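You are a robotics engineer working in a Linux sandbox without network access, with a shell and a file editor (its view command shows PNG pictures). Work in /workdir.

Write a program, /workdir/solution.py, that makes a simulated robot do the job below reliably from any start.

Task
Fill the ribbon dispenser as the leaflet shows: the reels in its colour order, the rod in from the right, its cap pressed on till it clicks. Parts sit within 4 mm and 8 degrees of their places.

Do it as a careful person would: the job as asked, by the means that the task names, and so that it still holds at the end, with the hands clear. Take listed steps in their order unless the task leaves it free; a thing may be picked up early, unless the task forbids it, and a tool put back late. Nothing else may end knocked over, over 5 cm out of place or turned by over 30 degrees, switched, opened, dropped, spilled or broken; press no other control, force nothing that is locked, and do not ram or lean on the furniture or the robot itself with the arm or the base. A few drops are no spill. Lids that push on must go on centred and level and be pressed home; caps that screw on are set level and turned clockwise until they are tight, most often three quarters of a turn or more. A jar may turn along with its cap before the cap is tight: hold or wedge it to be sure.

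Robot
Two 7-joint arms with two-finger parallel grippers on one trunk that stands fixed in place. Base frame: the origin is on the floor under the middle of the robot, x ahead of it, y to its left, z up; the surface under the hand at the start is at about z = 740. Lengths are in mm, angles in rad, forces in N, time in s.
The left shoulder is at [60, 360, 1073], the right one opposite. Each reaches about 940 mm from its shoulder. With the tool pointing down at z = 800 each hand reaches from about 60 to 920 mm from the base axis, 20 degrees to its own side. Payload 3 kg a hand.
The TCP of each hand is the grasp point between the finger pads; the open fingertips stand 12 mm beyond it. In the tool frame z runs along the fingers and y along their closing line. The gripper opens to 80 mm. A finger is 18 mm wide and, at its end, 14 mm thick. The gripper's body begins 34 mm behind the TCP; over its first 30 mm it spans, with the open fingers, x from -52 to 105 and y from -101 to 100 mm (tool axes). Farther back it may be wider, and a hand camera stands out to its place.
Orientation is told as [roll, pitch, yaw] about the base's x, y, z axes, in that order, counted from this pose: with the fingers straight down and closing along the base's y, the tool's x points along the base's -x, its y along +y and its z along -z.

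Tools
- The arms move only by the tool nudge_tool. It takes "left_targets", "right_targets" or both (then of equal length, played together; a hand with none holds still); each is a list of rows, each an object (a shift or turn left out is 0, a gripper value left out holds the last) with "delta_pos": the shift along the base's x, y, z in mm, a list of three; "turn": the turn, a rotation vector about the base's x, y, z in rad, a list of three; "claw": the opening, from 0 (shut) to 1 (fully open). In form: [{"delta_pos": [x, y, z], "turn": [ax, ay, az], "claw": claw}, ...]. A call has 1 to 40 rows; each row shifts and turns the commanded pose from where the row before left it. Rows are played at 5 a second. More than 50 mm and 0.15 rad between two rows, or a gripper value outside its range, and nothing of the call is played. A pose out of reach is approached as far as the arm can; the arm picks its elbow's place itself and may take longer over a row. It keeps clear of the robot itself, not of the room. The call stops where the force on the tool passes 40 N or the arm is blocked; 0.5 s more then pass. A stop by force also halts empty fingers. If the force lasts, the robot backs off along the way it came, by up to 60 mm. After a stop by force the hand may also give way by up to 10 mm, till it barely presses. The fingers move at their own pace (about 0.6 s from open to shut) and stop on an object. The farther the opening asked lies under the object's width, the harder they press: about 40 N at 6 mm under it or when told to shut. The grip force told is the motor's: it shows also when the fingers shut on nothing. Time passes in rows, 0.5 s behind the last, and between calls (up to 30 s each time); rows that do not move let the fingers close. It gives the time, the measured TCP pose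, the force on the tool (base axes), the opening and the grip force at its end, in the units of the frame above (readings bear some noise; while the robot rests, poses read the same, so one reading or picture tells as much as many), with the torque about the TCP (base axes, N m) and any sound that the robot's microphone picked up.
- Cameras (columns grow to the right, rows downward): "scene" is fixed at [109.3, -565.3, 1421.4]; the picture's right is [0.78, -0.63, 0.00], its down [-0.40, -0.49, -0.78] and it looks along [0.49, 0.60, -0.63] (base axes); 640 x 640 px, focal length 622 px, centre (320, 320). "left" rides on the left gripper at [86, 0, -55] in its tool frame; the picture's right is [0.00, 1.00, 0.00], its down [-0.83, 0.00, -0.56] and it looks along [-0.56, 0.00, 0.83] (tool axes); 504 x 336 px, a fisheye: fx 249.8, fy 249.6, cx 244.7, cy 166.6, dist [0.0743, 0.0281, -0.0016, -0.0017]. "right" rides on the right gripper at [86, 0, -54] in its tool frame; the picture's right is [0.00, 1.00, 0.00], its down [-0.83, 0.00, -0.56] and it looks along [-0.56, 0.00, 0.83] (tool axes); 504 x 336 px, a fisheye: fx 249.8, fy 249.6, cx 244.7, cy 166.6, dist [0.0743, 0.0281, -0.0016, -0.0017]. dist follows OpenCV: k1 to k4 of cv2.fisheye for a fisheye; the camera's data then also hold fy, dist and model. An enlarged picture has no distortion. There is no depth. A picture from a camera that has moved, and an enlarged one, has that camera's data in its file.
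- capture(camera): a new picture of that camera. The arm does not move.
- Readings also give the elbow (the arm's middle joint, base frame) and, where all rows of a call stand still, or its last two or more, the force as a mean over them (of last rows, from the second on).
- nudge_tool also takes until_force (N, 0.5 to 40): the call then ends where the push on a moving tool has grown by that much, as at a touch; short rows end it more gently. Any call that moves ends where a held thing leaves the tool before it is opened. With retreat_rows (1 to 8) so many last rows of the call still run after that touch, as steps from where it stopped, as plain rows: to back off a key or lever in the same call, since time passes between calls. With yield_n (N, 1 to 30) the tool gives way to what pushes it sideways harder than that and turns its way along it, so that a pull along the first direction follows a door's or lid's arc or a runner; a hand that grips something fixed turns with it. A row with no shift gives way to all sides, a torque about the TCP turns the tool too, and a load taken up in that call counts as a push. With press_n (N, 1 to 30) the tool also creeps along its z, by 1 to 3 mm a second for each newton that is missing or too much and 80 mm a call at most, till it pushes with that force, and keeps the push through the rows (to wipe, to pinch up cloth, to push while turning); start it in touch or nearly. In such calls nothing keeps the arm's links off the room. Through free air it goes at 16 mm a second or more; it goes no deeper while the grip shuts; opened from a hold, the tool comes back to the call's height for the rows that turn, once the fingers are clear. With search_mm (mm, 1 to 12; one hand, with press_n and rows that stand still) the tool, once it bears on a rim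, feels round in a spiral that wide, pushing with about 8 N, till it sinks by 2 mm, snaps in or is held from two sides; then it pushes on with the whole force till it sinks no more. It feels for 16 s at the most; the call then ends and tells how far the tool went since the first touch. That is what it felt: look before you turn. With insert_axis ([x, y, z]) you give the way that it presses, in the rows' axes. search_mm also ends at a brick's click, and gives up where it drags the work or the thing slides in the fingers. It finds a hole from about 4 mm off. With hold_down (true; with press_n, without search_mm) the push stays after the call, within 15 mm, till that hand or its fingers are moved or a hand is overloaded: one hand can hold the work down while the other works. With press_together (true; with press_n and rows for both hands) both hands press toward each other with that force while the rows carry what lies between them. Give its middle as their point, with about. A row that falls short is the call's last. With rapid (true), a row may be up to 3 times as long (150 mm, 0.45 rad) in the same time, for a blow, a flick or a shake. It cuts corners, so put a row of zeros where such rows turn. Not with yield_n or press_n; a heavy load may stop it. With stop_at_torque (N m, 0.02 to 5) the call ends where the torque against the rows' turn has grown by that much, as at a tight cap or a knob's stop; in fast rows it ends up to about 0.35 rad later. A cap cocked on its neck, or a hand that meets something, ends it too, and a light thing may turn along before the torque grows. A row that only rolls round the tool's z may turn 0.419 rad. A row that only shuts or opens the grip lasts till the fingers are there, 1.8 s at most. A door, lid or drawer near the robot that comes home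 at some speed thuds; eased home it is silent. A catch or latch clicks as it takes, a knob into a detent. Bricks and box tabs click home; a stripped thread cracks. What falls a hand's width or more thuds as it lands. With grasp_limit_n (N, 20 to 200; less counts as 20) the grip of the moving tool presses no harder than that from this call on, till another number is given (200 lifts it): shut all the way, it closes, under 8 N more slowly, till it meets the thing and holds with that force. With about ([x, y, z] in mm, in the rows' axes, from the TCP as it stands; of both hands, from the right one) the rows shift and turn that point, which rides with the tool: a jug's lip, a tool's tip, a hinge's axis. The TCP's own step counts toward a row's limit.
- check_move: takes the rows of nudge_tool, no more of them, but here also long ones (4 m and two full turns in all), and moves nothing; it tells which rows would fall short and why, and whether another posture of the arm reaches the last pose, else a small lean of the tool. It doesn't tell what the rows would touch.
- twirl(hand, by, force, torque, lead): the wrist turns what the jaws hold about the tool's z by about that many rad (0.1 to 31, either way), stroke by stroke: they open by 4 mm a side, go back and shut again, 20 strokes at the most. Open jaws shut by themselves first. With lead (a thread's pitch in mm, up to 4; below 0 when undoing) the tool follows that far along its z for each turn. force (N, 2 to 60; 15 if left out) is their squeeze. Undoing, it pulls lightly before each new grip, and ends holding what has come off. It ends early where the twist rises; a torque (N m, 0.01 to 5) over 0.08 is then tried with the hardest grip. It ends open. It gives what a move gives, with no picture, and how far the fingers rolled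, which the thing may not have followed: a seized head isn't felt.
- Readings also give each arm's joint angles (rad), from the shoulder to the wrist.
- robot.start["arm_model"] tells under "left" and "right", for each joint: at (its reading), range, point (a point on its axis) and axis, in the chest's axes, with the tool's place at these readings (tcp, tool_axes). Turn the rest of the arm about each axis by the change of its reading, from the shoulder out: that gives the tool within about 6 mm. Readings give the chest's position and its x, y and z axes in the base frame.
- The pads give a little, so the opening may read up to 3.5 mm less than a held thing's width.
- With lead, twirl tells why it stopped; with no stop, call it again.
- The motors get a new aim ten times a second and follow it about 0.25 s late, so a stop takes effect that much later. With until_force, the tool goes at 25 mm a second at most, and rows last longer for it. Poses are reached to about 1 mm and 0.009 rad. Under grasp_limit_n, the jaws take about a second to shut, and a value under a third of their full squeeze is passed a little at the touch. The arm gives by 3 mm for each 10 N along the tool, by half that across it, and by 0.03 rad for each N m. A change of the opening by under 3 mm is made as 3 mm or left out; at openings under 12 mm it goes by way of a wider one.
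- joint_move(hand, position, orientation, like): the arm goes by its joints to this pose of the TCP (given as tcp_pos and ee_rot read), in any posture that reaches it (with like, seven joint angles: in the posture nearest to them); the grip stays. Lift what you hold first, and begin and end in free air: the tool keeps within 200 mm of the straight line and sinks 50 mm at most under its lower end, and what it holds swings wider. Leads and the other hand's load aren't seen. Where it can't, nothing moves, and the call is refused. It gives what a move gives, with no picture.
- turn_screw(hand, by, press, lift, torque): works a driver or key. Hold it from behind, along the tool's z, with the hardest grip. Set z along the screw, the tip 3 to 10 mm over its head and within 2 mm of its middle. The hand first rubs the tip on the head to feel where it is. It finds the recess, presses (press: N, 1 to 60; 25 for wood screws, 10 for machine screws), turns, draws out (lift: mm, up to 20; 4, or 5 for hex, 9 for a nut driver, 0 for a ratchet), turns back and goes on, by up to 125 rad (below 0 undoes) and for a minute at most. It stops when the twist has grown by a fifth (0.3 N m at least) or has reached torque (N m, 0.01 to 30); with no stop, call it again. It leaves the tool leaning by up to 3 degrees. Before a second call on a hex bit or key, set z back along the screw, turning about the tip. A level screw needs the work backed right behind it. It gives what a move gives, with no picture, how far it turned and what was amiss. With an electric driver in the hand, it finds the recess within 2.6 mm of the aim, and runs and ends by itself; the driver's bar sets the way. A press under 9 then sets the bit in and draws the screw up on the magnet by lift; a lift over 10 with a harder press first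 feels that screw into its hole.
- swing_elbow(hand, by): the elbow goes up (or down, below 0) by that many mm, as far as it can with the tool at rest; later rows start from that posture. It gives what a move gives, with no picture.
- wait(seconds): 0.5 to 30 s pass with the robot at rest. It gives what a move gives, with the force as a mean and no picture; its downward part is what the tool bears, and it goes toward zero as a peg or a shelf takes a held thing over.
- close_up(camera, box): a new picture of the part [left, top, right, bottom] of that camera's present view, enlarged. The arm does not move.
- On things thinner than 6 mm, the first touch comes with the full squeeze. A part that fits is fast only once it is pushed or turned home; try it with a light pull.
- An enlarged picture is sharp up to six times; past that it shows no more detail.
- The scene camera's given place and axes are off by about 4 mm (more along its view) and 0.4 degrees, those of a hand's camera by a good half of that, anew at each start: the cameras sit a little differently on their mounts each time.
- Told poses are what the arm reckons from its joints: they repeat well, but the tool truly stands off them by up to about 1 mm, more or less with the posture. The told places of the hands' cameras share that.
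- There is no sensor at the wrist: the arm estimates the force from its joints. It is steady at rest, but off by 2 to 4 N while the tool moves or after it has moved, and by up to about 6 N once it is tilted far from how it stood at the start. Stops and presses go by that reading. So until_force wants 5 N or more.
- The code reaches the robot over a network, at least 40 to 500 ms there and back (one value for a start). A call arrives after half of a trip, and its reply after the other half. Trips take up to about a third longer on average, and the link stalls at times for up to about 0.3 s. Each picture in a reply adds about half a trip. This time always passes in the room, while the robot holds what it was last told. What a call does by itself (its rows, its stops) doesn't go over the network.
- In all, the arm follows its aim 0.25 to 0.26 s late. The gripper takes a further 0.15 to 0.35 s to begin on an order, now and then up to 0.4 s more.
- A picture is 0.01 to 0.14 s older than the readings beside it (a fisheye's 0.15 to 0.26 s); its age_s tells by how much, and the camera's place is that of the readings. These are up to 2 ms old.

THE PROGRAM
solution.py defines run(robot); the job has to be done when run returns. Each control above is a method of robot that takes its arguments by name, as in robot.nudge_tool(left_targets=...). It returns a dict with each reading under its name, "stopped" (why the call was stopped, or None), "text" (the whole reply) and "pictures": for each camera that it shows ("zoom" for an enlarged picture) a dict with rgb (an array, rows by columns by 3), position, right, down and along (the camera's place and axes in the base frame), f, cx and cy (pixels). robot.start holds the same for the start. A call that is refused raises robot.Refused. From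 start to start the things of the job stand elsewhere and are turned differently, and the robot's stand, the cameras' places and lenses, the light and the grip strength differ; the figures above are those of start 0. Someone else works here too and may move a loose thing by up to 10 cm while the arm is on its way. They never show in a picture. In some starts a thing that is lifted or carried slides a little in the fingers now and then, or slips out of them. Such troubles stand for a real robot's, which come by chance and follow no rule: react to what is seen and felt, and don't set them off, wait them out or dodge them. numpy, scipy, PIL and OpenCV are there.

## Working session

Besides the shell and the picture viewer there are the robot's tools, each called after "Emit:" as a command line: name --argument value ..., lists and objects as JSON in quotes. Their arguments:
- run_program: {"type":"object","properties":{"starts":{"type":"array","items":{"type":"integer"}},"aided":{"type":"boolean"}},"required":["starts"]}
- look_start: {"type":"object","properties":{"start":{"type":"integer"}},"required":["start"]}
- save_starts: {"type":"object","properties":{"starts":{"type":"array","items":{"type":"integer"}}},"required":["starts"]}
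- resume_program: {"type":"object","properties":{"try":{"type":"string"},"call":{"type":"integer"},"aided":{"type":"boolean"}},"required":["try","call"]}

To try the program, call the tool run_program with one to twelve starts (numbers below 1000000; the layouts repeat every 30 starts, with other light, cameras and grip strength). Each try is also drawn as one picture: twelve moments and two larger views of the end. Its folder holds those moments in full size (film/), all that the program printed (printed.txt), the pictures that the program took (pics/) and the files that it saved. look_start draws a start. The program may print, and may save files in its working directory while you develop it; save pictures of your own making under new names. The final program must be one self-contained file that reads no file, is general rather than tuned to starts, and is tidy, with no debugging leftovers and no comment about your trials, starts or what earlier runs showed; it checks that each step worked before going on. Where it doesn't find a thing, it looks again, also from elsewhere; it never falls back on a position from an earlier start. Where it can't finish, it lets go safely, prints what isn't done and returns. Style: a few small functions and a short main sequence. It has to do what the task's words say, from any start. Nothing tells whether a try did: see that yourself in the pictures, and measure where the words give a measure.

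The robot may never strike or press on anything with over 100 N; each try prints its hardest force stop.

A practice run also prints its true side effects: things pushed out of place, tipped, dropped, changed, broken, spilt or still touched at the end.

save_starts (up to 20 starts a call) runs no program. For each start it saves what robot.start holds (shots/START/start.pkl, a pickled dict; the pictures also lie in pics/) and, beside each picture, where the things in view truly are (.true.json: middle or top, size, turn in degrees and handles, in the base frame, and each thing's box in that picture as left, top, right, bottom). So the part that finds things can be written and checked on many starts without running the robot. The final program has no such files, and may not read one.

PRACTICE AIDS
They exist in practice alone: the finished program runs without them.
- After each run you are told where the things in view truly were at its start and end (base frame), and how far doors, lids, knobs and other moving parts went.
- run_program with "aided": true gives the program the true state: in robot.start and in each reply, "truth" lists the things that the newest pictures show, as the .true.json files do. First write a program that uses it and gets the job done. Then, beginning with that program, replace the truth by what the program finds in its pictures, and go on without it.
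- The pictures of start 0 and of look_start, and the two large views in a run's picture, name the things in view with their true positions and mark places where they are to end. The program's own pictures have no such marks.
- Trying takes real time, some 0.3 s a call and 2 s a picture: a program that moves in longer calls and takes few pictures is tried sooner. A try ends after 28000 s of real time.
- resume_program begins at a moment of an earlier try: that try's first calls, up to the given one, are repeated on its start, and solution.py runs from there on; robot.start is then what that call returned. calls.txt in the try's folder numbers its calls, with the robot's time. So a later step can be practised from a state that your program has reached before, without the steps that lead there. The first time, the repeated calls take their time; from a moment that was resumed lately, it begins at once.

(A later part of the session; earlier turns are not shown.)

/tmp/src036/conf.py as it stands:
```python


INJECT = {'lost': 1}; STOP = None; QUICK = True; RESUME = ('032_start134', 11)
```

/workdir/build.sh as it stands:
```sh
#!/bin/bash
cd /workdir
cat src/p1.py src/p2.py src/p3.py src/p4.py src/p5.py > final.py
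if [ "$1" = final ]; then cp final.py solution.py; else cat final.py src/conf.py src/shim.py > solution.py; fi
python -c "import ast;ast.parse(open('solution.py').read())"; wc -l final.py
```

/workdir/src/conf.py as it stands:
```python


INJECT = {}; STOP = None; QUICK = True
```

Emit:
resume_program --try "036_start228" --call 496 --aided false

```text
start 228: the program ran to its end; ended at 896 s after 4 calls; force stops 0; side effects: none; picture: runs/038_start228/film.png
truly, at the start (base frame, mm): divider middle [385.0, 255.0, 771.0], turned -90.0 degrees; divider middle [385.0, 213.0, 771.0], turned -90.0 degrees; divider middle [385.0, 171.0, 771.0], turned -90.0 degrees; divider middle [385.0, 129.0, 771.0], turned -90.0 degrees; ribbon reel middle [572.0, -277.0, 758.0], turned -84.0 degrees; ribbon reel middle [579.0, 128.0, 758.0], turned 101.0 degrees; ribbon reel middle [485.0, 235.0, 758.0], turned -90.0 degrees; ribbon reel middle [537.0, -156.0, 758.0], turned -39.0 degrees; ribbon reel middle [600.0, 322.0, 758.0], turned -28.0 degrees; wooden rod middle [385.0, -223.0, 764.0], turned -86.0 degrees; end cap middle [397.0, 92.0, 757.0], turned 119.0 degrees; ribbon dispenser middle [510.0, -25.0, 775.0], turned -90.0 degrees; ribbon dispenser board middle [470.0, -25.0, 752.0], turned -90.0 degrees; ribbon dispenser leaflet middle [746.0, -13.0, 873.0], turned -92.0 degrees
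truly, at the end (base frame, mm): divider middle [512.0, -66.0, 777.0], turned -90.0 degrees; divider middle [511.0, -38.0, 777.0], turned -90.0 degrees; divider middle [511.0, -11.0, 777.0], turned -90.0 degrees; divider middle [511.0, 17.0, 777.0], turned -90.0 degrees; ribbon reel middle [512.0, 30.0, 782.0], turned -180.0 degrees; ribbon reel middle [512.0, 3.0, 782.0], turned -180.0 degrees; ribbon reel middle [511.0, -25.0, 782.0], turned 1.0 degrees; ribbon reel middle [512.0, -51.0, 782.0], turned -179.0 degrees; ribbon reel middle [600.0, 322.0, 758.0], turned -28.0 degrees; wooden rod middle [385.0, -223.0, 764.0], turned -85.0 degrees; end cap middle [397.0, 92.0, 757.0], turned 119.0 degrees
twisted True [502. -86. 883.   1. -20.   0.]
twisted False [ 520. -401. 1020.   -0.   -0.    0.]
```

```bash
cd /workdir && printf "\n\nINJECT = {'divider': .05, 'reel': .02, 'reelflat': .03, 'cap': .12, 'rod': .15}; STOP = None; QUICK = True\n" > src/conf.py && ./build.sh
```

```text
1266 final.py
```

Emit:
run_program --starts '[228,213,240,243,245,248,251,253,256,259,262,265]' --aided true

```text
start 228: the program ran to its end; ended at 801 s after 407 calls; force stops 0; side effects: none; picture: runs/039_start228/film.png
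truly, at the start (base frame, mm): divider middle [385.0, 255.0, 771.0], turned -90.0 degrees; divider middle [385.0, 213.0, 771.0], turned -90.0 degrees; divider middle [385.0, 171.0, 771.0], turned -90.0 degrees; divider middle [385.0, 129.0, 771.0], turned -90.0 degrees; ribbon reel middle [572.0, -277.0, 758.0], turned -84.0 degrees; ribbon reel middle [579.0, 128.0, 758.0], turned 101.0 degrees; ribbon reel middle [485.0, 235.0, 758.0], turned -90.0 degrees; ribbon reel middle [537.0, -156.0, 758.0], turned -39.0 degrees; ribbon reel middle [600.0, 322.0, 758.0], turned -28.0 degrees; wooden rod middle [385.0, -223.0, 764.0], turned -86.0 degrees; end cap middle [397.0, 92.0, 757.0], turned 119.0 degrees; ribbon dispenser middle [510.0, -25.0, 775.0], turned -90.0 degrees; ribbon dispenser board middle [470.0, -25.0, 752.0], turned -90.0 degrees; ribbon dispenser leaflet middle [746.0, -13.0, 873.0], turned -92.0 degrees
truly, at the end (base frame, mm): divider middle [511.0, -66.0, 776.0], turned -89.0 degrees; divider middle [510.0, -38.0, 777.0], turned -89.0 degrees; divider middle [510.0, -11.0, 777.0], turned -89.0 degrees; divider middle [510.0, 17.0, 777.0], turned -89.0 degrees; ribbon reel middle [572.0, -277.0, 758.0], turned -84.0 degrees; ribbon reel middle [579.0, 128.0, 758.0], turned 101.0 degrees; ribbon reel middle [485.0, 235.0, 758.0], turned -90.0 degrees; ribbon reel middle [537.0, -156.0, 758.0], turned -39.0 degrees; ribbon reel middle [600.0, 322.0, 758.0], turned -28.0 degrees; wooden rod middle [385.0, -223.0, 764.0], turned -84.0 degrees; end cap middle [397.0, 92.0, 757.0], turned 119.0 degrees
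Mishap: the divider slipped from the fingers
Mishap: the divider slipped from the fingers
Mishap: the fingers missed the divider
Mishap: there is no way to take the divider
Mishap: there is no way to take the divider
Mishap: there is no way to take the divider
Mishap: there is no way to take the divider
Not done: divider, red reel, yellow reel, green reel, blue reel, pink reel, rod, cap

start 213: the program ran to its end; ended at 1123 s after 646 calls; force stops 0; side effects: none; picture: runs/039_start213/film.png
truly, at the start (base frame, mm): divider middle [585.0, 255.0, 771.0], turned -90.0 degrees; divider middle [585.0, 213.0, 771.0], turned -90.0 degrees; divider middle [585.0, 171.0, 771.0], turned -90.0 degrees; divider middle [585.0, 129.0, 771.0], turned -90.0 degrees; ribbon reel middle [785.0, -295.0, 758.0], turned -90.0 degrees; ribbon reel middle [754.0, 155.0, 758.0], turned 103.0 degrees; ribbon reel middle [701.0, 332.0, 757.0], turned -95.0 degrees; ribbon reel middle [756.0, -187.0, 758.0], turned -122.0 degrees; ribbon reel middle [815.0, 278.0, 758.0], turned 95.0 degrees; wooden rod middle [585.0, -223.0, 764.0], turned -86.0 degrees; end cap middle [552.0, 52.0, 757.0], turned 130.0 degrees; ribbon dispenser board middle [670.0, -25.0, 752.0], turned -90.0 degrees; ribbon dispenser middle [710.0, -25.0, 775.0], turned -90.0 degrees
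truly, at the end (base frame, mm): divider middle [718.0, -65.0, 777.0], turned -88.0 degrees; divider middle [716.0, -37.0, 777.0], turned -88.0 degrees; divider middle [715.0, -9.0, 777.0], turned -87.0 degrees; divider middle [714.0, 18.0, 777.0], turned -88.0 degrees; ribbon reel middle [712.0, 32.0, 782.0], turned -177.0 degrees; ribbon reel middle [714.0, 4.0, 782.0], turned 2.0 degrees; ribbon reel middle [717.0, -23.0, 782.0], turned -178.0 degrees; ribbon reel middle [716.0, -50.0, 782.0], turned 2.0 degrees; ribbon reel middle [716.0, -78.0, 782.0], turned -178.0 degrees; wooden rod middle [716.0, -26.0, 781.0], turned 53.0 degrees; end cap middle [712.0, 62.0, 781.0], turned -178.0 degrees
Mishap: the yellow reel slipped from the fingers
Mishap: the blue reel slipped from the fingers
The dispenser is filled: red, yellow, green, blue, pink

start 240: the program ran to its end; ended at 1264 s after 752 calls; force stops 0; side effects: none; picture: runs/039_start240/film.png
truly, at the start (base frame, mm): divider middle [535.0, 255.0, 771.0], turned -90.0 degrees; divider middle [535.0, 213.0, 771.0], turned -90.0 degrees; divider middle [535.0, 171.0, 771.0], turned -90.0 degrees; divider middle [535.0, 129.0, 771.0], turned -90.0 degrees; ribbon reel middle [741.0, -283.0, 758.0], turned 152.0 degrees; ribbon reel middle [745.0, 142.0, 758.0], turned 136.0 degrees; ribbon reel middle [635.0, 235.0, 758.0], turned -90.0 degrees; ribbon reel middle [713.0, -182.0, 758.0], turned -3.0 degrees; ribbon reel middle [742.0, 267.0, 758.0], turned -56.0 degrees; wooden rod middle [535.0, -223.0, 764.0], turned -86.0 degrees; end cap middle [615.0, -134.0, 757.0], turned 65.0 degrees; ribbon dispenser middle [660.0, -25.0, 775.0], turned -90.0 degrees; ribbon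 dispenser board middle [620.0, -25.0, 752.0], turned -90.0 degrees
truly, at the end (base frame, mm): divider middle [660.0, -67.0, 777.0], turned -90.0 degrees; divider middle [660.0, -39.0, 777.0], turned -90.0 degrees; divider middle [661.0, -12.0, 777.0], turned -90.0 degrees; divider middle [661.0, 16.0, 777.0], turned -90.0 degrees; ribbon reel middle [661.0, 31.0, 782.0], turned -1.0 degrees; ribbon reel middle [662.0, 2.0, 782.0], turned 180.0 degrees; ribbon reel middle [659.0, -25.0, 782.0], turned -1.0 degrees; ribbon reel middle [659.0, -52.0, 782.0], turned 179.0 degrees; ribbon reel middle [659.0, -80.0, 782.0], turned -1.0 degrees; wooden rod middle [661.0, -28.0, 781.0], turned 180.0 degrees; end cap middle [662.0, 60.0, 781.0], turned 180.0 degrees
Mishap: the rod slipped from the fingers
Mishap: the cap has moved
Mishap: the cap slipped from the fingers
The dispenser is filled: red, yellow, green, blue, pink

start 243: the program ran to its end; ended at 953 s after 606 calls; force stops 0; side effects: none; picture: runs/039_start243/film.png
truly, at the start (base frame, mm): divider middle [585.0, 255.0, 771.0], turned -90.0 degrees; divider middle [585.0, 213.0, 771.0], turned -90.0 degrees; divider middle [585.0, 171.0, 771.0], turned -90.0 degrees; divider middle [585.0, 129.0, 771.0], turned -90.0 degrees; ribbon reel middle [785.0, -295.0, 758.0], turned -90.0 degrees; ribbon reel middle [754.0, 155.0, 758.0], turned 103.0 degrees; ribbon reel middle [701.0, 332.0, 757.0], turned -95.0 degrees; ribbon reel middle [756.0, -187.0, 758.0], turned -122.0 degrees; ribbon reel middle [815.0, 278.0, 758.0], turned 95.0 degrees; wooden rod middle [585.0, -223.0, 764.0], turned -86.0 degrees; end cap middle [552.0, 52.0, 757.0], turned 130.0 degrees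; ribbon dispenser middle [710.0, -25.0, 775.0], turned -90.0 degrees; ribbon dispenser board middle [670.0, -25.0, 752.0], turned -90.0 degrees
truly, at the end (base frame, mm): divider middle [717.0, -67.0, 777.0], turned -88.0 degrees; divider middle [716.0, -39.0, 777.0], turned -88.0 degrees; divider middle [715.0, -12.0, 777.0], turned -88.0 degrees; divider middle [714.0, 16.0, 777.0], turned -87.0 degrees; ribbon reel middle [712.0, 29.0, 782.0], turned -177.0 degrees; ribbon reel middle [713.0, 2.0, 782.0], turned -177.0 degrees; ribbon reel middle [716.0, -25.0, 782.0], turned -178.0 degrees; ribbon reel middle [716.0, -52.0, 782.0], turned -179.0 degrees; ribbon reel middle [715.0, -81.0, 782.0], turned -179.0 degrees; wooden rod middle [716.0, -29.0, 781.0], turned -178.0 degrees; end cap middle [712.0, 59.0, 781.0], turned -178.0 degrees
Mishap: the blue reel has moved
The dispenser is filled: red, yellow, green, blue, pink

start 245: the program ran to its end; ended at 1125 s after 570 calls; force stops 0; side effects: none; picture: runs/039_start245/film.png
truly, at the start (base frame, mm): divider middle [385.0, 355.0, 771.0], turned -90.0 degrees; divider middle [385.0, 313.0, 771.0], turned -90.0 degrees; divider middle [385.0, 271.0, 771.0], turned -90.0 degrees; divider middle [385.0, 229.0, 771.0], turned -90.0 degrees; ribbon reel middle [585.0, -195.0, 758.0], turned -90.0 degrees; ribbon reel middle [612.0, 143.0, 758.0], turned -179.0 degrees; ribbon reel middle [478.0, 224.0, 758.0], turned -121.0 degrees; ribbon reel middle [611.0, -119.0, 758.0], turned -95.0 degrees; ribbon reel middle [575.0, 345.0, 758.0], turned -90.0 degrees; wooden rod middle [385.0, -123.0, 764.0], turned -85.0 degrees; end cap middle [377.0, 7.0, 757.0], turned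 145.0 degrees; ribbon dispenser middle [510.0, 75.0, 775.0], turned -90.0 degrees; ribbon dispenser board middle [470.0, 75.0, 752.0], turned -90.0 degrees; ribbon dispenser leaflet middle [785.0, 32.0, 873.0], turned -89.0 degrees
truly, at the end (base frame, mm): divider middle [509.0, 36.0, 777.0], turned -90.0 degrees; divider middle [509.0, 63.0, 777.0], turned -90.0 degrees; divider middle [508.0, 91.0, 777.0], turned -90.0 degrees; divider middle [509.0, 118.0, 777.0], turned -90.0 degrees; ribbon reel middle [507.0, 133.0, 782.0], turned -180.0 degrees; ribbon reel middle [510.0, 105.0, 782.0], turned 0.0 degrees; ribbon reel middle [508.0, 77.0, 782.0], turned 0.0 degrees; ribbon reel middle [510.0, 51.0, 782.0], turned -180.0 degrees; ribbon reel middle [509.0, 22.0, 782.0], turned 0.0 degrees; wooden rod middle [509.0, 73.0, 781.0], turned 69.0 degrees; end cap middle [509.0, 161.0, 781.0], turned -180.0 degrees
The dispenser is filled: red, yellow, green, blue, pink

start 248: the program ran to its end; ended at 1029 s after 620 calls; force stops 0; side effects: none; picture: runs/039_start248/film.png
truly, at the start (base frame, mm): divider middle [435.0, 155.0, 771.0], turned -90.0 degrees; divider middle [435.0, 113.0, 771.0], turned -90.0 degrees; divider middle [435.0, 71.0, 771.0], turned -90.0 degrees; divider middle [435.0, 29.0, 771.0], turned -90.0 degrees; ribbon reel middle [654.0, -369.0, 758.0], turned 94.0 degrees; ribbon reel middle [643.0, 57.0, 758.0], turned 74.0 degrees; ribbon reel middle [528.0, 155.0, 758.0], turned -25.0 degrees; ribbon reel middle [635.0, -295.0, 758.0], turned -90.0 degrees; ribbon reel middle [634.0, 187.0, 758.0], turned 82.0 degrees; wooden rod middle [435.0, -323.0, 764.0], turned -85.0 degrees; end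 cap middle [483.0, -6.0, 757.0], turned 82.0 degrees; ribbon dispenser middle [560.0, -125.0, 775.0], turned -90.0 degrees; ribbon dispenser board middle [520.0, -125.0, 752.0], turned -90.0 degrees; ribbon dispenser leaflet middle [825.0, -172.0, 873.0], turned -96.0 degrees
truly, at the end (base frame, mm): divider middle [564.0, -167.0, 777.0], turned -89.0 degrees; divider middle [563.0, -139.0, 777.0], turned -88.0 degrees; divider middle [562.0, -112.0, 777.0], turned -89.0 degrees; divider middle [562.0, -84.0, 777.0], turned -89.0 degrees; ribbon reel middle [563.0, -70.0, 782.0], turned 1.0 degrees; ribbon reel middle [561.0, -97.0, 782.0], turned -179.0 degrees; ribbon reel middle [561.0, -126.0, 782.0], turned 2.0 degrees; ribbon reel middle [565.0, -153.0, 782.0], turned 1.0 degrees; ribbon reel middle [563.0, -181.0, 782.0], turned -180.0 degrees; wooden rod middle [563.0, -129.0, 781.0], turned 66.0 degrees; end cap middle [561.0, -41.0, 781.0], turned -179.0 degrees
Mishap: the divider slipped from the fingers
The dispenser is filled: red, yellow, green, blue, pink

start 251: the program ran to its end; ended at 911 s after 577 calls; force stops 0; side effects: none; picture: runs/039_start251/film.png
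truly, at the start (base frame, mm): divider middle [435.0, 355.0, 771.0], turned -90.0 degrees; divider middle [435.0, 313.0, 771.0], turned -90.0 degrees; divider middle [435.0, 271.0, 771.0], turned -90.0 degrees; divider middle [435.0, 229.0, 771.0], turned -90.0 degrees; ribbon reel middle [612.0, -177.0, 758.0], turned -13.0 degrees; ribbon reel middle [588.0, 233.0, 758.0], turned 75.0 degrees; ribbon reel middle [554.0, 368.0, 758.0], turned -74.0 degrees; ribbon reel middle [627.0, -88.0, 758.0], turned 61.0 degrees; ribbon reel middle [642.0, 367.0, 758.0], turned 89.0 degrees; wooden rod middle [435.0, -123.0, 764.0], turned -86.0 degrees; end cap middle [437.0, 23.0, 757.0], turned -91.0 degrees; ribbon dispenser leaflet middle [839.0, 64.0, 873.0], turned -88.0 degrees; ribbon dispenser middle [560.0, 75.0, 775.0], turned -90.0 degrees; ribbon dispenser board middle [520.0, 75.0, 752.0], turned -90.0 degrees
truly, at the end (base frame, mm): divider middle [559.0, 30.0, 777.0], turned -90.0 degrees; divider middle [559.0, 58.0, 777.0], turned -90.0 degrees; divider middle [559.0, 85.0, 777.0], turned -90.0 degrees; divider middle [558.0, 113.0, 777.0], turned -90.0 degrees; ribbon reel middle [557.0, 125.0, 782.0], turned -180.0 degrees; ribbon reel middle [558.0, 98.0, 782.0], turned 179.0 degrees; ribbon reel middle [559.0, 72.0, 782.0], turned -180.0 degrees; ribbon reel middle [557.0, 44.0, 782.0], turned 0.0 degrees; ribbon reel middle [558.0, 17.0, 782.0], turned -179.0 degrees; wooden rod middle [559.0, 68.0, 781.0], turned -180.0 degrees; end cap middle [559.0, 156.0, 781.0], turned 0.0 degrees
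Mishap: the green reel does not sit in the fingers as it should
While putting down: the green reel does not sit in the fingers as it should
The dispenser is filled: red, yellow, green, blue, pink

start 253: the program ran to its end; ended at 909 s after 553 calls; force stops 0; side effects: none; picture: runs/039_start253/film.png
truly, at the start (base frame, mm): divider middle [535.0, 305.0, 771.0], turned -90.0 degrees; divider middle [535.0, 263.0, 771.0], turned -90.0 degrees; divider middle [535.0, 221.0, 771.0], turned -90.0 degrees; divider middle [535.0, 179.0, 771.0], turned -90.0 degrees; ribbon reel middle [735.0, -245.0, 758.0], turned -90.0 degrees; ribbon reel middle [756.0, 191.0, 758.0], turned 171.0 degrees; ribbon reel middle [635.0, 285.0, 758.0], turned -90.0 degrees; ribbon reel middle [740.0, -165.0, 758.0], turned 81.0 degrees; ribbon reel middle [739.0, 354.0, 758.0], turned -56.0 degrees; wooden rod middle [535.0, -173.0, 764.0], turned -86.0 degrees; end cap middle [479.0, 60.0, 757.0], turned 28.0 degrees; ribbon dispenser middle [660.0, 25.0, 775.0], turned -90.0 degrees; ribbon dispenser board middle [620.0, 25.0, 752.0], turned -90.0 degrees; ribbon dispenser leaflet middle [903.0, 37.0, 873.0], turned -90.0 degrees
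truly, at the end (base frame, mm): divider middle [662.0, -14.0, 777.0], turned -89.0 degrees; divider middle [661.0, 13.0, 777.0], turned -89.0 degrees; divider middle [661.0, 41.0, 777.0], turned -89.0 degrees; divider middle [660.0, 68.0, 777.0], turned -89.0 degrees; ribbon reel middle [659.0, 82.0, 782.0], turned -179.0 degrees; ribbon reel middle [662.0, 54.0, 782.0], turned 180.0 degrees; ribbon reel middle [662.0, 26.0, 782.0], turned 1.0 degrees; ribbon reel middle [660.0, -1.0, 782.0], turned 1.0 degrees; ribbon reel middle [660.0, -28.0, 782.0], turned 1.0 degrees; wooden rod middle [661.0, 24.0, 781.0], turned 1.0 degrees; end cap middle [660.0, 112.0, 781.0], turned -179.0 degrees
The dispenser is filled: red, yellow, green, blue, pink

start 256: the program ran to its end; ended at 1079 s after 652 calls; force stops 0; side effects: none; picture: runs/039_start256/film.png
truly, at the start (base frame, mm): divider middle [585.0, 205.0, 771.0], turned -90.0 degrees; divider middle [585.0, 163.0, 771.0], turned -90.0 degrees; divider middle [585.0, 121.0, 771.0], turned -90.0 degrees; divider middle [585.0, 79.0, 771.0], turned -90.0 degrees; ribbon reel middle [785.0, -345.0, 758.0], turned -90.0 degrees; ribbon reel middle [802.0, 72.0, 758.0], turned -172.0 degrees; ribbon reel middle [703.0, 203.0, 758.0], turned 151.0 degrees; ribbon reel middle [738.0, -227.0, 758.0], turned -154.0 degrees; ribbon reel middle [827.0, 207.0, 756.0], turned 38.0 degrees; wooden rod middle [585.0, -273.0, 764.0], turned -85.0 degrees; end cap middle [603.0, -121.0, 757.0], turned 4.0 degrees; ribbon dispenser middle [710.0, -75.0, 775.0], turned -90.0 degrees; ribbon dispenser board middle [670.0, -75.0, 752.0], turned -90.0 degrees
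truly, at the end (base frame, mm): divider middle [713.0, -116.0, 777.0], turned -89.0 degrees; divider middle [713.0, -88.0, 777.0], turned -89.0 degrees; divider middle [713.0, -61.0, 777.0], turned -89.0 degrees; divider middle [712.0, -33.0, 777.0], turned -89.0 degrees; ribbon reel middle [710.0, -21.0, 782.0], turned -179.0 degrees; ribbon reel middle [712.0, -47.0, 782.0], turned 0.0 degrees; ribbon reel middle [713.0, -74.0, 782.0], turned -179.0 degrees; ribbon reel middle [713.0, -102.0, 782.0], turned 0.0 degrees; ribbon reel middle [714.0, -130.0, 782.0], turned -180.0 degrees; wooden rod middle [712.0, -78.0, 781.0], turned 1.0 degrees; end cap middle [712.0, 10.0, 781.0], turned -179.0 degrees
Mishap: the pink reel has moved
Mishap: the rod slipped from the fingers
The dispenser is filled: red, yellow, green, blue, pink

start 259: the program ran to its end; ended at 1072 s after 606 calls; force stops 0; side effects: none; picture: runs/039_start259/film.png
truly, at the start (base frame, mm): divider middle [535.0, 305.0, 771.0], turned -90.0 degrees; divider middle [535.0, 263.0, 771.0], turned -90.0 degrees; divider middle [535.0, 221.0, 771.0], turned -90.0 degrees; divider middle [535.0, 179.0, 771.0], turned -90.0 degrees; ribbon reel middle [735.0, -245.0, 758.0], turned -90.0 degrees; ribbon reel middle [711.0, 232.0, 758.0], turned -108.0 degrees; ribbon reel middle [595.0, 379.0, 757.0], turned -103.0 degrees; ribbon reel middle [697.0, -123.0, 758.0], turned 47.0 degrees; ribbon reel middle [706.0, 367.0, 758.0], turned -85.0 degrees; wooden rod middle [535.0, -173.0, 764.0], turned -87.0 degrees; end cap middle [548.0, 94.0, 757.0], turned -131.0 degrees; ribbon dispenser middle [660.0, 25.0, 775.0], turned -90.0 degrees; ribbon dispenser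 board middle [620.0, 25.0, 752.0], turned -90.0 degrees; ribbon dispenser leaflet middle [913.0, 58.0, 873.0], turned -97.0 degrees
truly, at the end (base frame, mm): divider middle [660.0, -14.0, 777.0], turned -90.0 degrees; divider middle [660.0, 13.0, 777.0], turned -90.0 degrees; divider middle [660.0, 41.0, 777.0], turned -90.0 degrees; divider middle [660.0, 69.0, 777.0], turned -90.0 degrees; ribbon reel middle [661.0, 84.0, 782.0], turned 180.0 degrees; ribbon reel middle [661.0, 55.0, 782.0], turned 0.0 degrees; ribbon reel middle [660.0, 27.0, 782.0], turned 180.0 degrees; ribbon reel middle [658.0, 0.0, 782.0], turned 0.0 degrees; ribbon reel middle [659.0, -28.0, 782.0], turned -1.0 degrees; wooden rod middle [661.0, 24.0, 781.0], turned 0.0 degrees; end cap middle [661.0, 112.0, 781.0], turned 0.0 degrees
Mishap: the red reel has moved
The dispenser is filled: red, yellow, green, blue, pink

start 262: the program ran to its end; ended at 1031 s after 613 calls; force stops 0; side effects: none; picture: runs/039_start262/film.png
truly, at the start (base frame, mm): divider middle [585.0, 305.0, 771.0], turned -90.0 degrees; divider middle [585.0, 263.0, 771.0], turned -90.0 degrees; divider middle [585.0, 221.0, 771.0], turned -90.0 degrees; divider middle [585.0, 179.0, 771.0], turned -90.0 degrees; ribbon reel middle [753.0, -243.0, 758.0], turned 24.0 degrees; ribbon reel middle [751.0, 189.0, 758.0], turned 167.0 degrees; ribbon reel middle [630.0, 371.0, 758.0], turned 20.0 degrees; ribbon reel middle [770.0, -153.0, 758.0], turned -57.0 degrees; ribbon reel middle [775.0, 295.0, 758.0], turned -90.0 degrees; wooden rod middle [585.0, -173.0, 764.0], turned -87.0 degrees; end cap middle [522.0, 38.0, 757.0], turned 129.0 degrees; ribbon dispenser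 board middle [670.0, 25.0, 752.0], turned -90.0 degrees; ribbon dispenser middle [710.0, 25.0, 775.0], turned -90.0 degrees
truly, at the end (base frame, mm): divider middle [713.0, -15.0, 777.0], turned -89.0 degrees; divider middle [712.0, 12.0, 777.0], turned -89.0 degrees; divider middle [712.0, 40.0, 777.0], turned -89.0 degrees; divider middle [712.0, 68.0, 777.0], turned -89.0 degrees; ribbon reel middle [712.0, 81.0, 782.0], turned 1.0 degrees; ribbon reel middle [711.0, 54.0, 782.0], turned -179.0 degrees; ribbon reel middle [710.0, 26.0, 782.0], turned -179.0 degrees; ribbon reel middle [712.0, -1.0, 782.0], turned -179.0 degrees; ribbon reel middle [711.0, -29.0, 782.0], turned 0.0 degrees; wooden rod middle [712.0, 23.0, 781.0], turned 74.0 degrees; end cap middle [711.0, 111.0, 781.0], turned -179.0 degrees
Mishap: the yellow reel has moved
The dispenser is filled: red, yellow, green, blue, pink

start 265: the program ran to its end; ended at 1423 s after 830 calls; force stops 0; side effects: none; picture: runs/039_start265/film.png
truly, at the start (base frame, mm): divider middle [585.0, 305.0, 771.0], turned -90.0 degrees; divider middle [585.0, 263.0, 771.0], turned -90.0 degrees; divider middle [585.0, 221.0, 771.0], turned -90.0 degrees; divider middle [585.0, 179.0, 771.0], turned -90.0 degrees; ribbon reel middle [815.0, -240.0, 758.0], turned 3.0 degrees; ribbon reel middle [775.0, 195.0, 758.0], turned -90.0 degrees; ribbon reel middle [700.0, 329.0, 758.0], turned -91.0 degrees; ribbon reel middle [810.0, -62.0, 758.0], turned -83.0 degrees; ribbon reel middle [822.0, 380.0, 756.0], turned -168.0 degrees; wooden rod middle [585.0, -173.0, 764.0], turned -85.0 degrees; end cap middle [543.0, 67.0, 757.0], turned 33.0 degrees; ribbon dispenser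 board middle [670.0, 25.0, 752.0], turned -90.0 degrees; ribbon dispenser middle [710.0, 25.0, 775.0], turned -90.0 degrees
truly, at the end (base frame, mm): divider middle [710.0, -15.0, 777.0], turned -91.0 degrees; divider middle [710.0, 13.0, 777.0], turned -91.0 degrees; divider middle [711.0, 40.0, 777.0], turned -91.0 degrees; divider middle [712.0, 68.0, 777.0], turned -91.0 degrees; ribbon reel middle [711.0, 81.0, 782.0], turned -1.0 degrees; ribbon reel middle [711.0, 55.0, 782.0], turned -1.0 degrees; ribbon reel middle [712.0, 26.0, 782.0], turned -2.0 degrees; ribbon reel middle [711.0, -1.0, 782.0], turned 179.0 degrees; ribbon reel middle [709.0, -29.0, 782.0], turned 179.0 degrees; wooden rod middle [711.0, 23.0, 781.0], turned -1.0 degrees; end cap middle [713.0, 111.0, 781.0], turned 179.0 degrees
Mishap: the divider slipped from the fingers
Mishap: the yellow reel slipped from the fingers
Mishap: the green reel does not sit in the fingers as it should
While putting down: the green reel does not sit in the fingers as it should
Mishap: the green reel slipped from the fingers
Mishap: the green reel slipped from the fingers
Mishap: the rod slipped from the fingers
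Mishap: the cap has moved
The dispenser is filled: red, yellow, green, blue, pink
```

```bash
cd /workdir && grep -n "INJECT\|FALLEN\|MISHAP in fit\|PLAN\|SEATED\|took" runs/039_start228/log.txt | cut -c1-200 | tail -24; echo; for s in 251 265; do grep -B5 -A12 "MISHAP in check_hold" runs/039_start$s/log.txt | cut -c1-200 | head -22; echo; done
```

```text
82:[157 t282 cpu38] PLAN divider right hand [424.9  16.  791.9  -0.2  -0.1   0. ] to [509.6  16.5 797.3  -0.1  -0.    0. ] final w 4
87:[167 t301 cpu38] took divider gap 3.5 [425.   16.5 791.8   0.   -0.7   0.1]
98:[180 t321 cpu38] SEATED divider [-0.5 41.3 29.5  0.  -0.   0. ] apart 0.0
100:[183 t326 cpu38] PLAN divider left hand [384.1 171.7 791.8  -0.2  15.    0. ] to [509.6 -10.3 797.    0.3  15.    0. ] final w 4
105:[191 t342 cpu38] took divider gap 3.5 [384.7 171.1 791.8   0.1  14.8  -0.6]
116:[204 t362 cpu38] SEATED divider [-0.5 13.8 29.5 -0.  -0.   0. ] apart 0.0
117:[205 t362 cpu38] PLAN divider left hand [384.1 213.5 791.8  -0.1  14.9   0. ] to [509.2 -38.1 797.1   0.3  15.    0. ] final w 4
122:[216 t381 cpu39] took divider gap 3.5 [384.  213.3 792.1  -0.4  14.9   0. ]
133:[230 t403 cpu39] SEATED divider [ -0.5 -13.8  29.5  -0.   -0.    0. ] apart 0.0
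134:[231 t403 cpu39] PLAN divider left hand [384.1 255.6 792.1  -0.   14.9   0. ] to [509.1 -65.5 797.5   0.3  15.    0. ] final w 4
139:[239 t419 cpu39] took divider gap 3.5 [384.5 255.3 792.3   0.3  14.8   0.1]
140:[241 t423 cpu39] INJECT divider row 4 of 9 hand in box frame [  0.1 -40.8 109.3] []
141:[243 t429 cpu39] MISHAP in fit the divider slipped from the fingers
149:[272 t480 cpu57] FALLEN True [ -0.8 -55.6  35.9  91.   62.2  90.4] err [-0.2 -0.9  1.2] (y-90.0 t90)
150:[273 t480 cpu58] PLAN divider right hand [509.2 -93.8 817.5 -89.   -2.2  -0.2] to [411.9   7.2 810.6  31.   -2.2  -0.2] regrasp w 47
156:[284 t523 cpu58] MISHAP in fit the fingers missed the divider
166:[318 t582 cpu75] FALLEN True [  0.9 -41.3  28.3  89.3  40.7  89.5] err [0.7 0.8 0.3] (y-89.0 t90)
168:[318 t582 cpu75] MISHAP in fit there is no way to take the divider
175:[345 t643 cpu94] FALLEN True [  1.2 -41.2  28.1  89.2  40.7  89.1] err [1.  0.6 0. ] (y-89.0 t90)
177:[345 t643 cpu94] MISHAP in fit there is no way to take the divider
184:[372 t706 cpu114] FALLEN True [  0.8 -41.1  28.4  89.1  40.7  89.1] err [0.8 0.6 0.1] (y-89.0 t90)
186:[372 t706 cpu114] MISHAP in fit there is no way to take the divider
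193:[399 t769 cpu135] FALLEN True [  1.2 -41.3  28.3  89.1  40.7  89.1] err [1.1 0.5 0.1] (y-89.0 t90)
195:[399 t769 cpu135] MISHAP in fit there is no way to take the divider

[302 t476 cpu23]   feel left 0.0 [0.6 0.3 0.6] F [-0.2  2.  -0.7]
[303 t477 cpu23]   aim [-0.   0.2  0.1] [-0.1 -0.  -0.2]
[304 t479 cpu23] took green reel gap 54.7 [553.3 367.7 765.2 -15.2 -27.7   0.1]
[305 t479 cpu23] INJECT green reel row 16 of 23 hand in box frame [-15.1 263.1  53.1] []
[307 t486 cpu23] check_hold pic 307 reel green q 0.31 0.24 0.20 0.20 at [ 544.5  339.   795.  -117.5    0.2   -0.4] moved 6.2 err [ 0.5  0.  19. ] (y-117.0 t90)
[307 t486 cpu23] MISHAP in check_hold the green reel does not sit in the fingers as it should
[307 t486 cpu23] MISHAP in fit the green reel does not sit in the fingers as it should
[307 t486 cpu23] PRINT Mishap: the green reel does not sit in the fingers as it should
[309 t488 cpu24] check_hold pic 309 reel green q 0.35 0.24 0.21 0.20 at [ 544.7  337.9  794.2 -117.5    0.1   -0.6] moved 6.4 err [-0.3 -0.1 18.2] (y-118.0 t90)
[309 t488 cpu24] MISHAP in check_hold the green reel does not sit in the fingers as it should
[309 t488 cpu24] PRINT While putting down: the green reel does not sit in the fingers as it should
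[310 t489 cpu24] nudge_tool ['left_targets'] stopped in row 2 (left hand): the force on the tool changed by as much as was asked; the commanded pose now li ('left', [546.9, 336.6, 804.8], [-1.8, -1.7,
[311 t492 cpu24] MISHAP in feel the green reel slipped from the fingers
[313 t496 cpu24] untwist left [0.696, 0.623, -0.627, 1.566, -0.148, 2.032, -0.548] [-0.115, -0.157, -0.127, 2.388, -0.026, 0.911, -0.229] None
[315 t498 cpu24] untwist right [0.093, -0.195, -0.017, 2.431, -0.009, 0.904, 0.08] [0.093, -0.195, -0.017, 2.431, -0.009, 0.904, 0.08] None
[315 t498 cpu24] locate green reel
[318 t503 cpu24] watch left ok pic 318 dispenser white q 0.92 at [560.1  73.6 748.4   0.1   0.    0. ] moved 0.3 err [ 0.1 -0.4  0.4] (y-90.0 t0)
[333 t524 cpu39] FALLEN True [-17.6 256.   27.7  57.5   0.    0.2] err [ 1.3 -0.4  0.1] (y-122.0 t90)
[335 t544 cpu39] untwist left [-1.045, -0.609, 1.314, 2.41, 0.188, 0.894, 1.414] [-0.127, -0.157, -0.115, 2.389, -0.026, 0.908, -0.225] None
[336 t544 cpu39] PLAN green reel left hand [542.3 329.6 804.1  57.5   0.    0. ] to [560.1  73.6 810.4   0.1  -0.    0. ] final w 20
[339 t550 cpu39] watch left ok pic 339 reel green q 0.71 0.73 0.61 0.44 at [541.8 329.4 776.7  57.6 -15.6   0.3] moved 5.2 err [ 0.8 -0.6  0.7] (y-122.0 t90)
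[340 t551 cpu39]   aim [-0.4 -0.  -0. ] [-0.2  0.3 -0.2]

[379 t636 cpu59]   aim [ 0.2 -0.6  0.2] [-0.1 -0.2  0.1]
[380 t639 cpu59]   feel left 0.0 [-0.5 -0.1  0.5] F [2.2 1.  3.7]
[381 t640 cpu59]   aim [-0.  -0.1  0.1] [ 0.2 -0.  -0.4]
[382 t642 cpu59] took green reel gap 55.0 [698.6 330.  765.1 -14.3 -28.   -0.5]
[384 t649 cpu59] check_hold pic 384 reel green q 0.14 0.27 0.18 0.17 at [681.2 322.8 792.6  -2.4   0.   -5.4] moved 8.9 err [ 0.2  1.8 16.6] (y-4.0 t90)
[384 t649 cpu59] MISHAP in check_hold the green reel does not sit in the fingers as it should
[384 t649 cpu59] MISHAP in fit the green reel does not sit in the fingers as it should
[384 t649 cpu59] PRINT Mishap: the green reel does not sit in the fingers as it should
[386 t652 cpu60] check_hold pic 386 reel green q 0.17 0.22 0.19 0.14 at [681.4 323.  796.2  -1.4  -0.3  -8.6] moved 6.8 err [ 0.4  2.  20.2] (y-4.0 t90)
[386 t652 cpu60] MISHAP in check_hold the green reel does not sit in the fingers as it should
[386 t652 cpu60] PRINT While putting down: the green reel does not sit in the fingers as it should
[387 t653 cpu60] nudge_tool ['left_targets'] stopped in row 2 (left hand): the force on the tool changed by as much as was asked; the commanded pose now li ('left', [681.4, 327.2, 805.4], [3.9, 2.3, 7
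[388 t656 cpu60] MISHAP in feel the green reel slipped from the fingers
[390 t660 cpu60] untwist left [-0.421, 0.445, 0.234, 1.796, 0.979, 1.374, 0.932] [-0.168, -0.185, 0.028, 2.419, 0.012, 0.906, -0.145] None
[392 t662 cpu60] untwist right [-0.014, -0.195, -0.019, 2.431, -0.009, 0.906, -0.03] [-0.014, -0.195, -0.019, 2.431, -0.009, 0.906, -0.03] None
[392 t662 cpu60] locate green reel
[395 t667 cpu60] watch left ok pic 395 dispenser white q 0.81 at [710.1  26.  748.5  -0.9  -0.1   0. ] moved 0.2 err [0.1 1.  0.5] (y-91.0 t0)
[400 t676 cpu60] untwist left [-1.358, 0.661, 1.358, 2.0, -0.278, 0.899, -1.229] [-0.145, -0.185, 0.005, 2.421, 0.007, 0.902, -0.143] None
[415 t695 cpu78] FALLEN True [-18.7 295.   27.6 179.9  -0.   -0.6] err [-0.1  1.2  0.1] (y-1.0 t90)
[416 t695 cpu78] PLAN green reel left hand [693.5 321.2 804.   -1.   -5.    0. ] to [700.5  26.1 808.8  -0.9 -20.    0. ] final w 20
[419 t720 cpu79] watch left ok pic 419 reel green q 0.69 0.69 0.52 0.50 at [695.7 320.9 777.   -1.    6.   -0.1] moved 0.9 err [-0.3  0.9  1. ] (y-1.0 t90)
[420 t721 cpu79]   aim [-0.  -0.2  0.3] [-0.2 -0.1  0.2]
```

```bash
cd /workdir && ./build.sh final && cmp final.py solution.py && awk 'length>120' solution.py | wc -l; grep -c "INJECT\|truth\|pickle" solution.py; python3 -m pyflakes solution.py 2>&1 | head; md5sum solution.py
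```

```text
1266 final.py
0
0
python3.13: No module named pyflakes
8f416bb8a19a933553d3a341b4720c1c  solution.py
```

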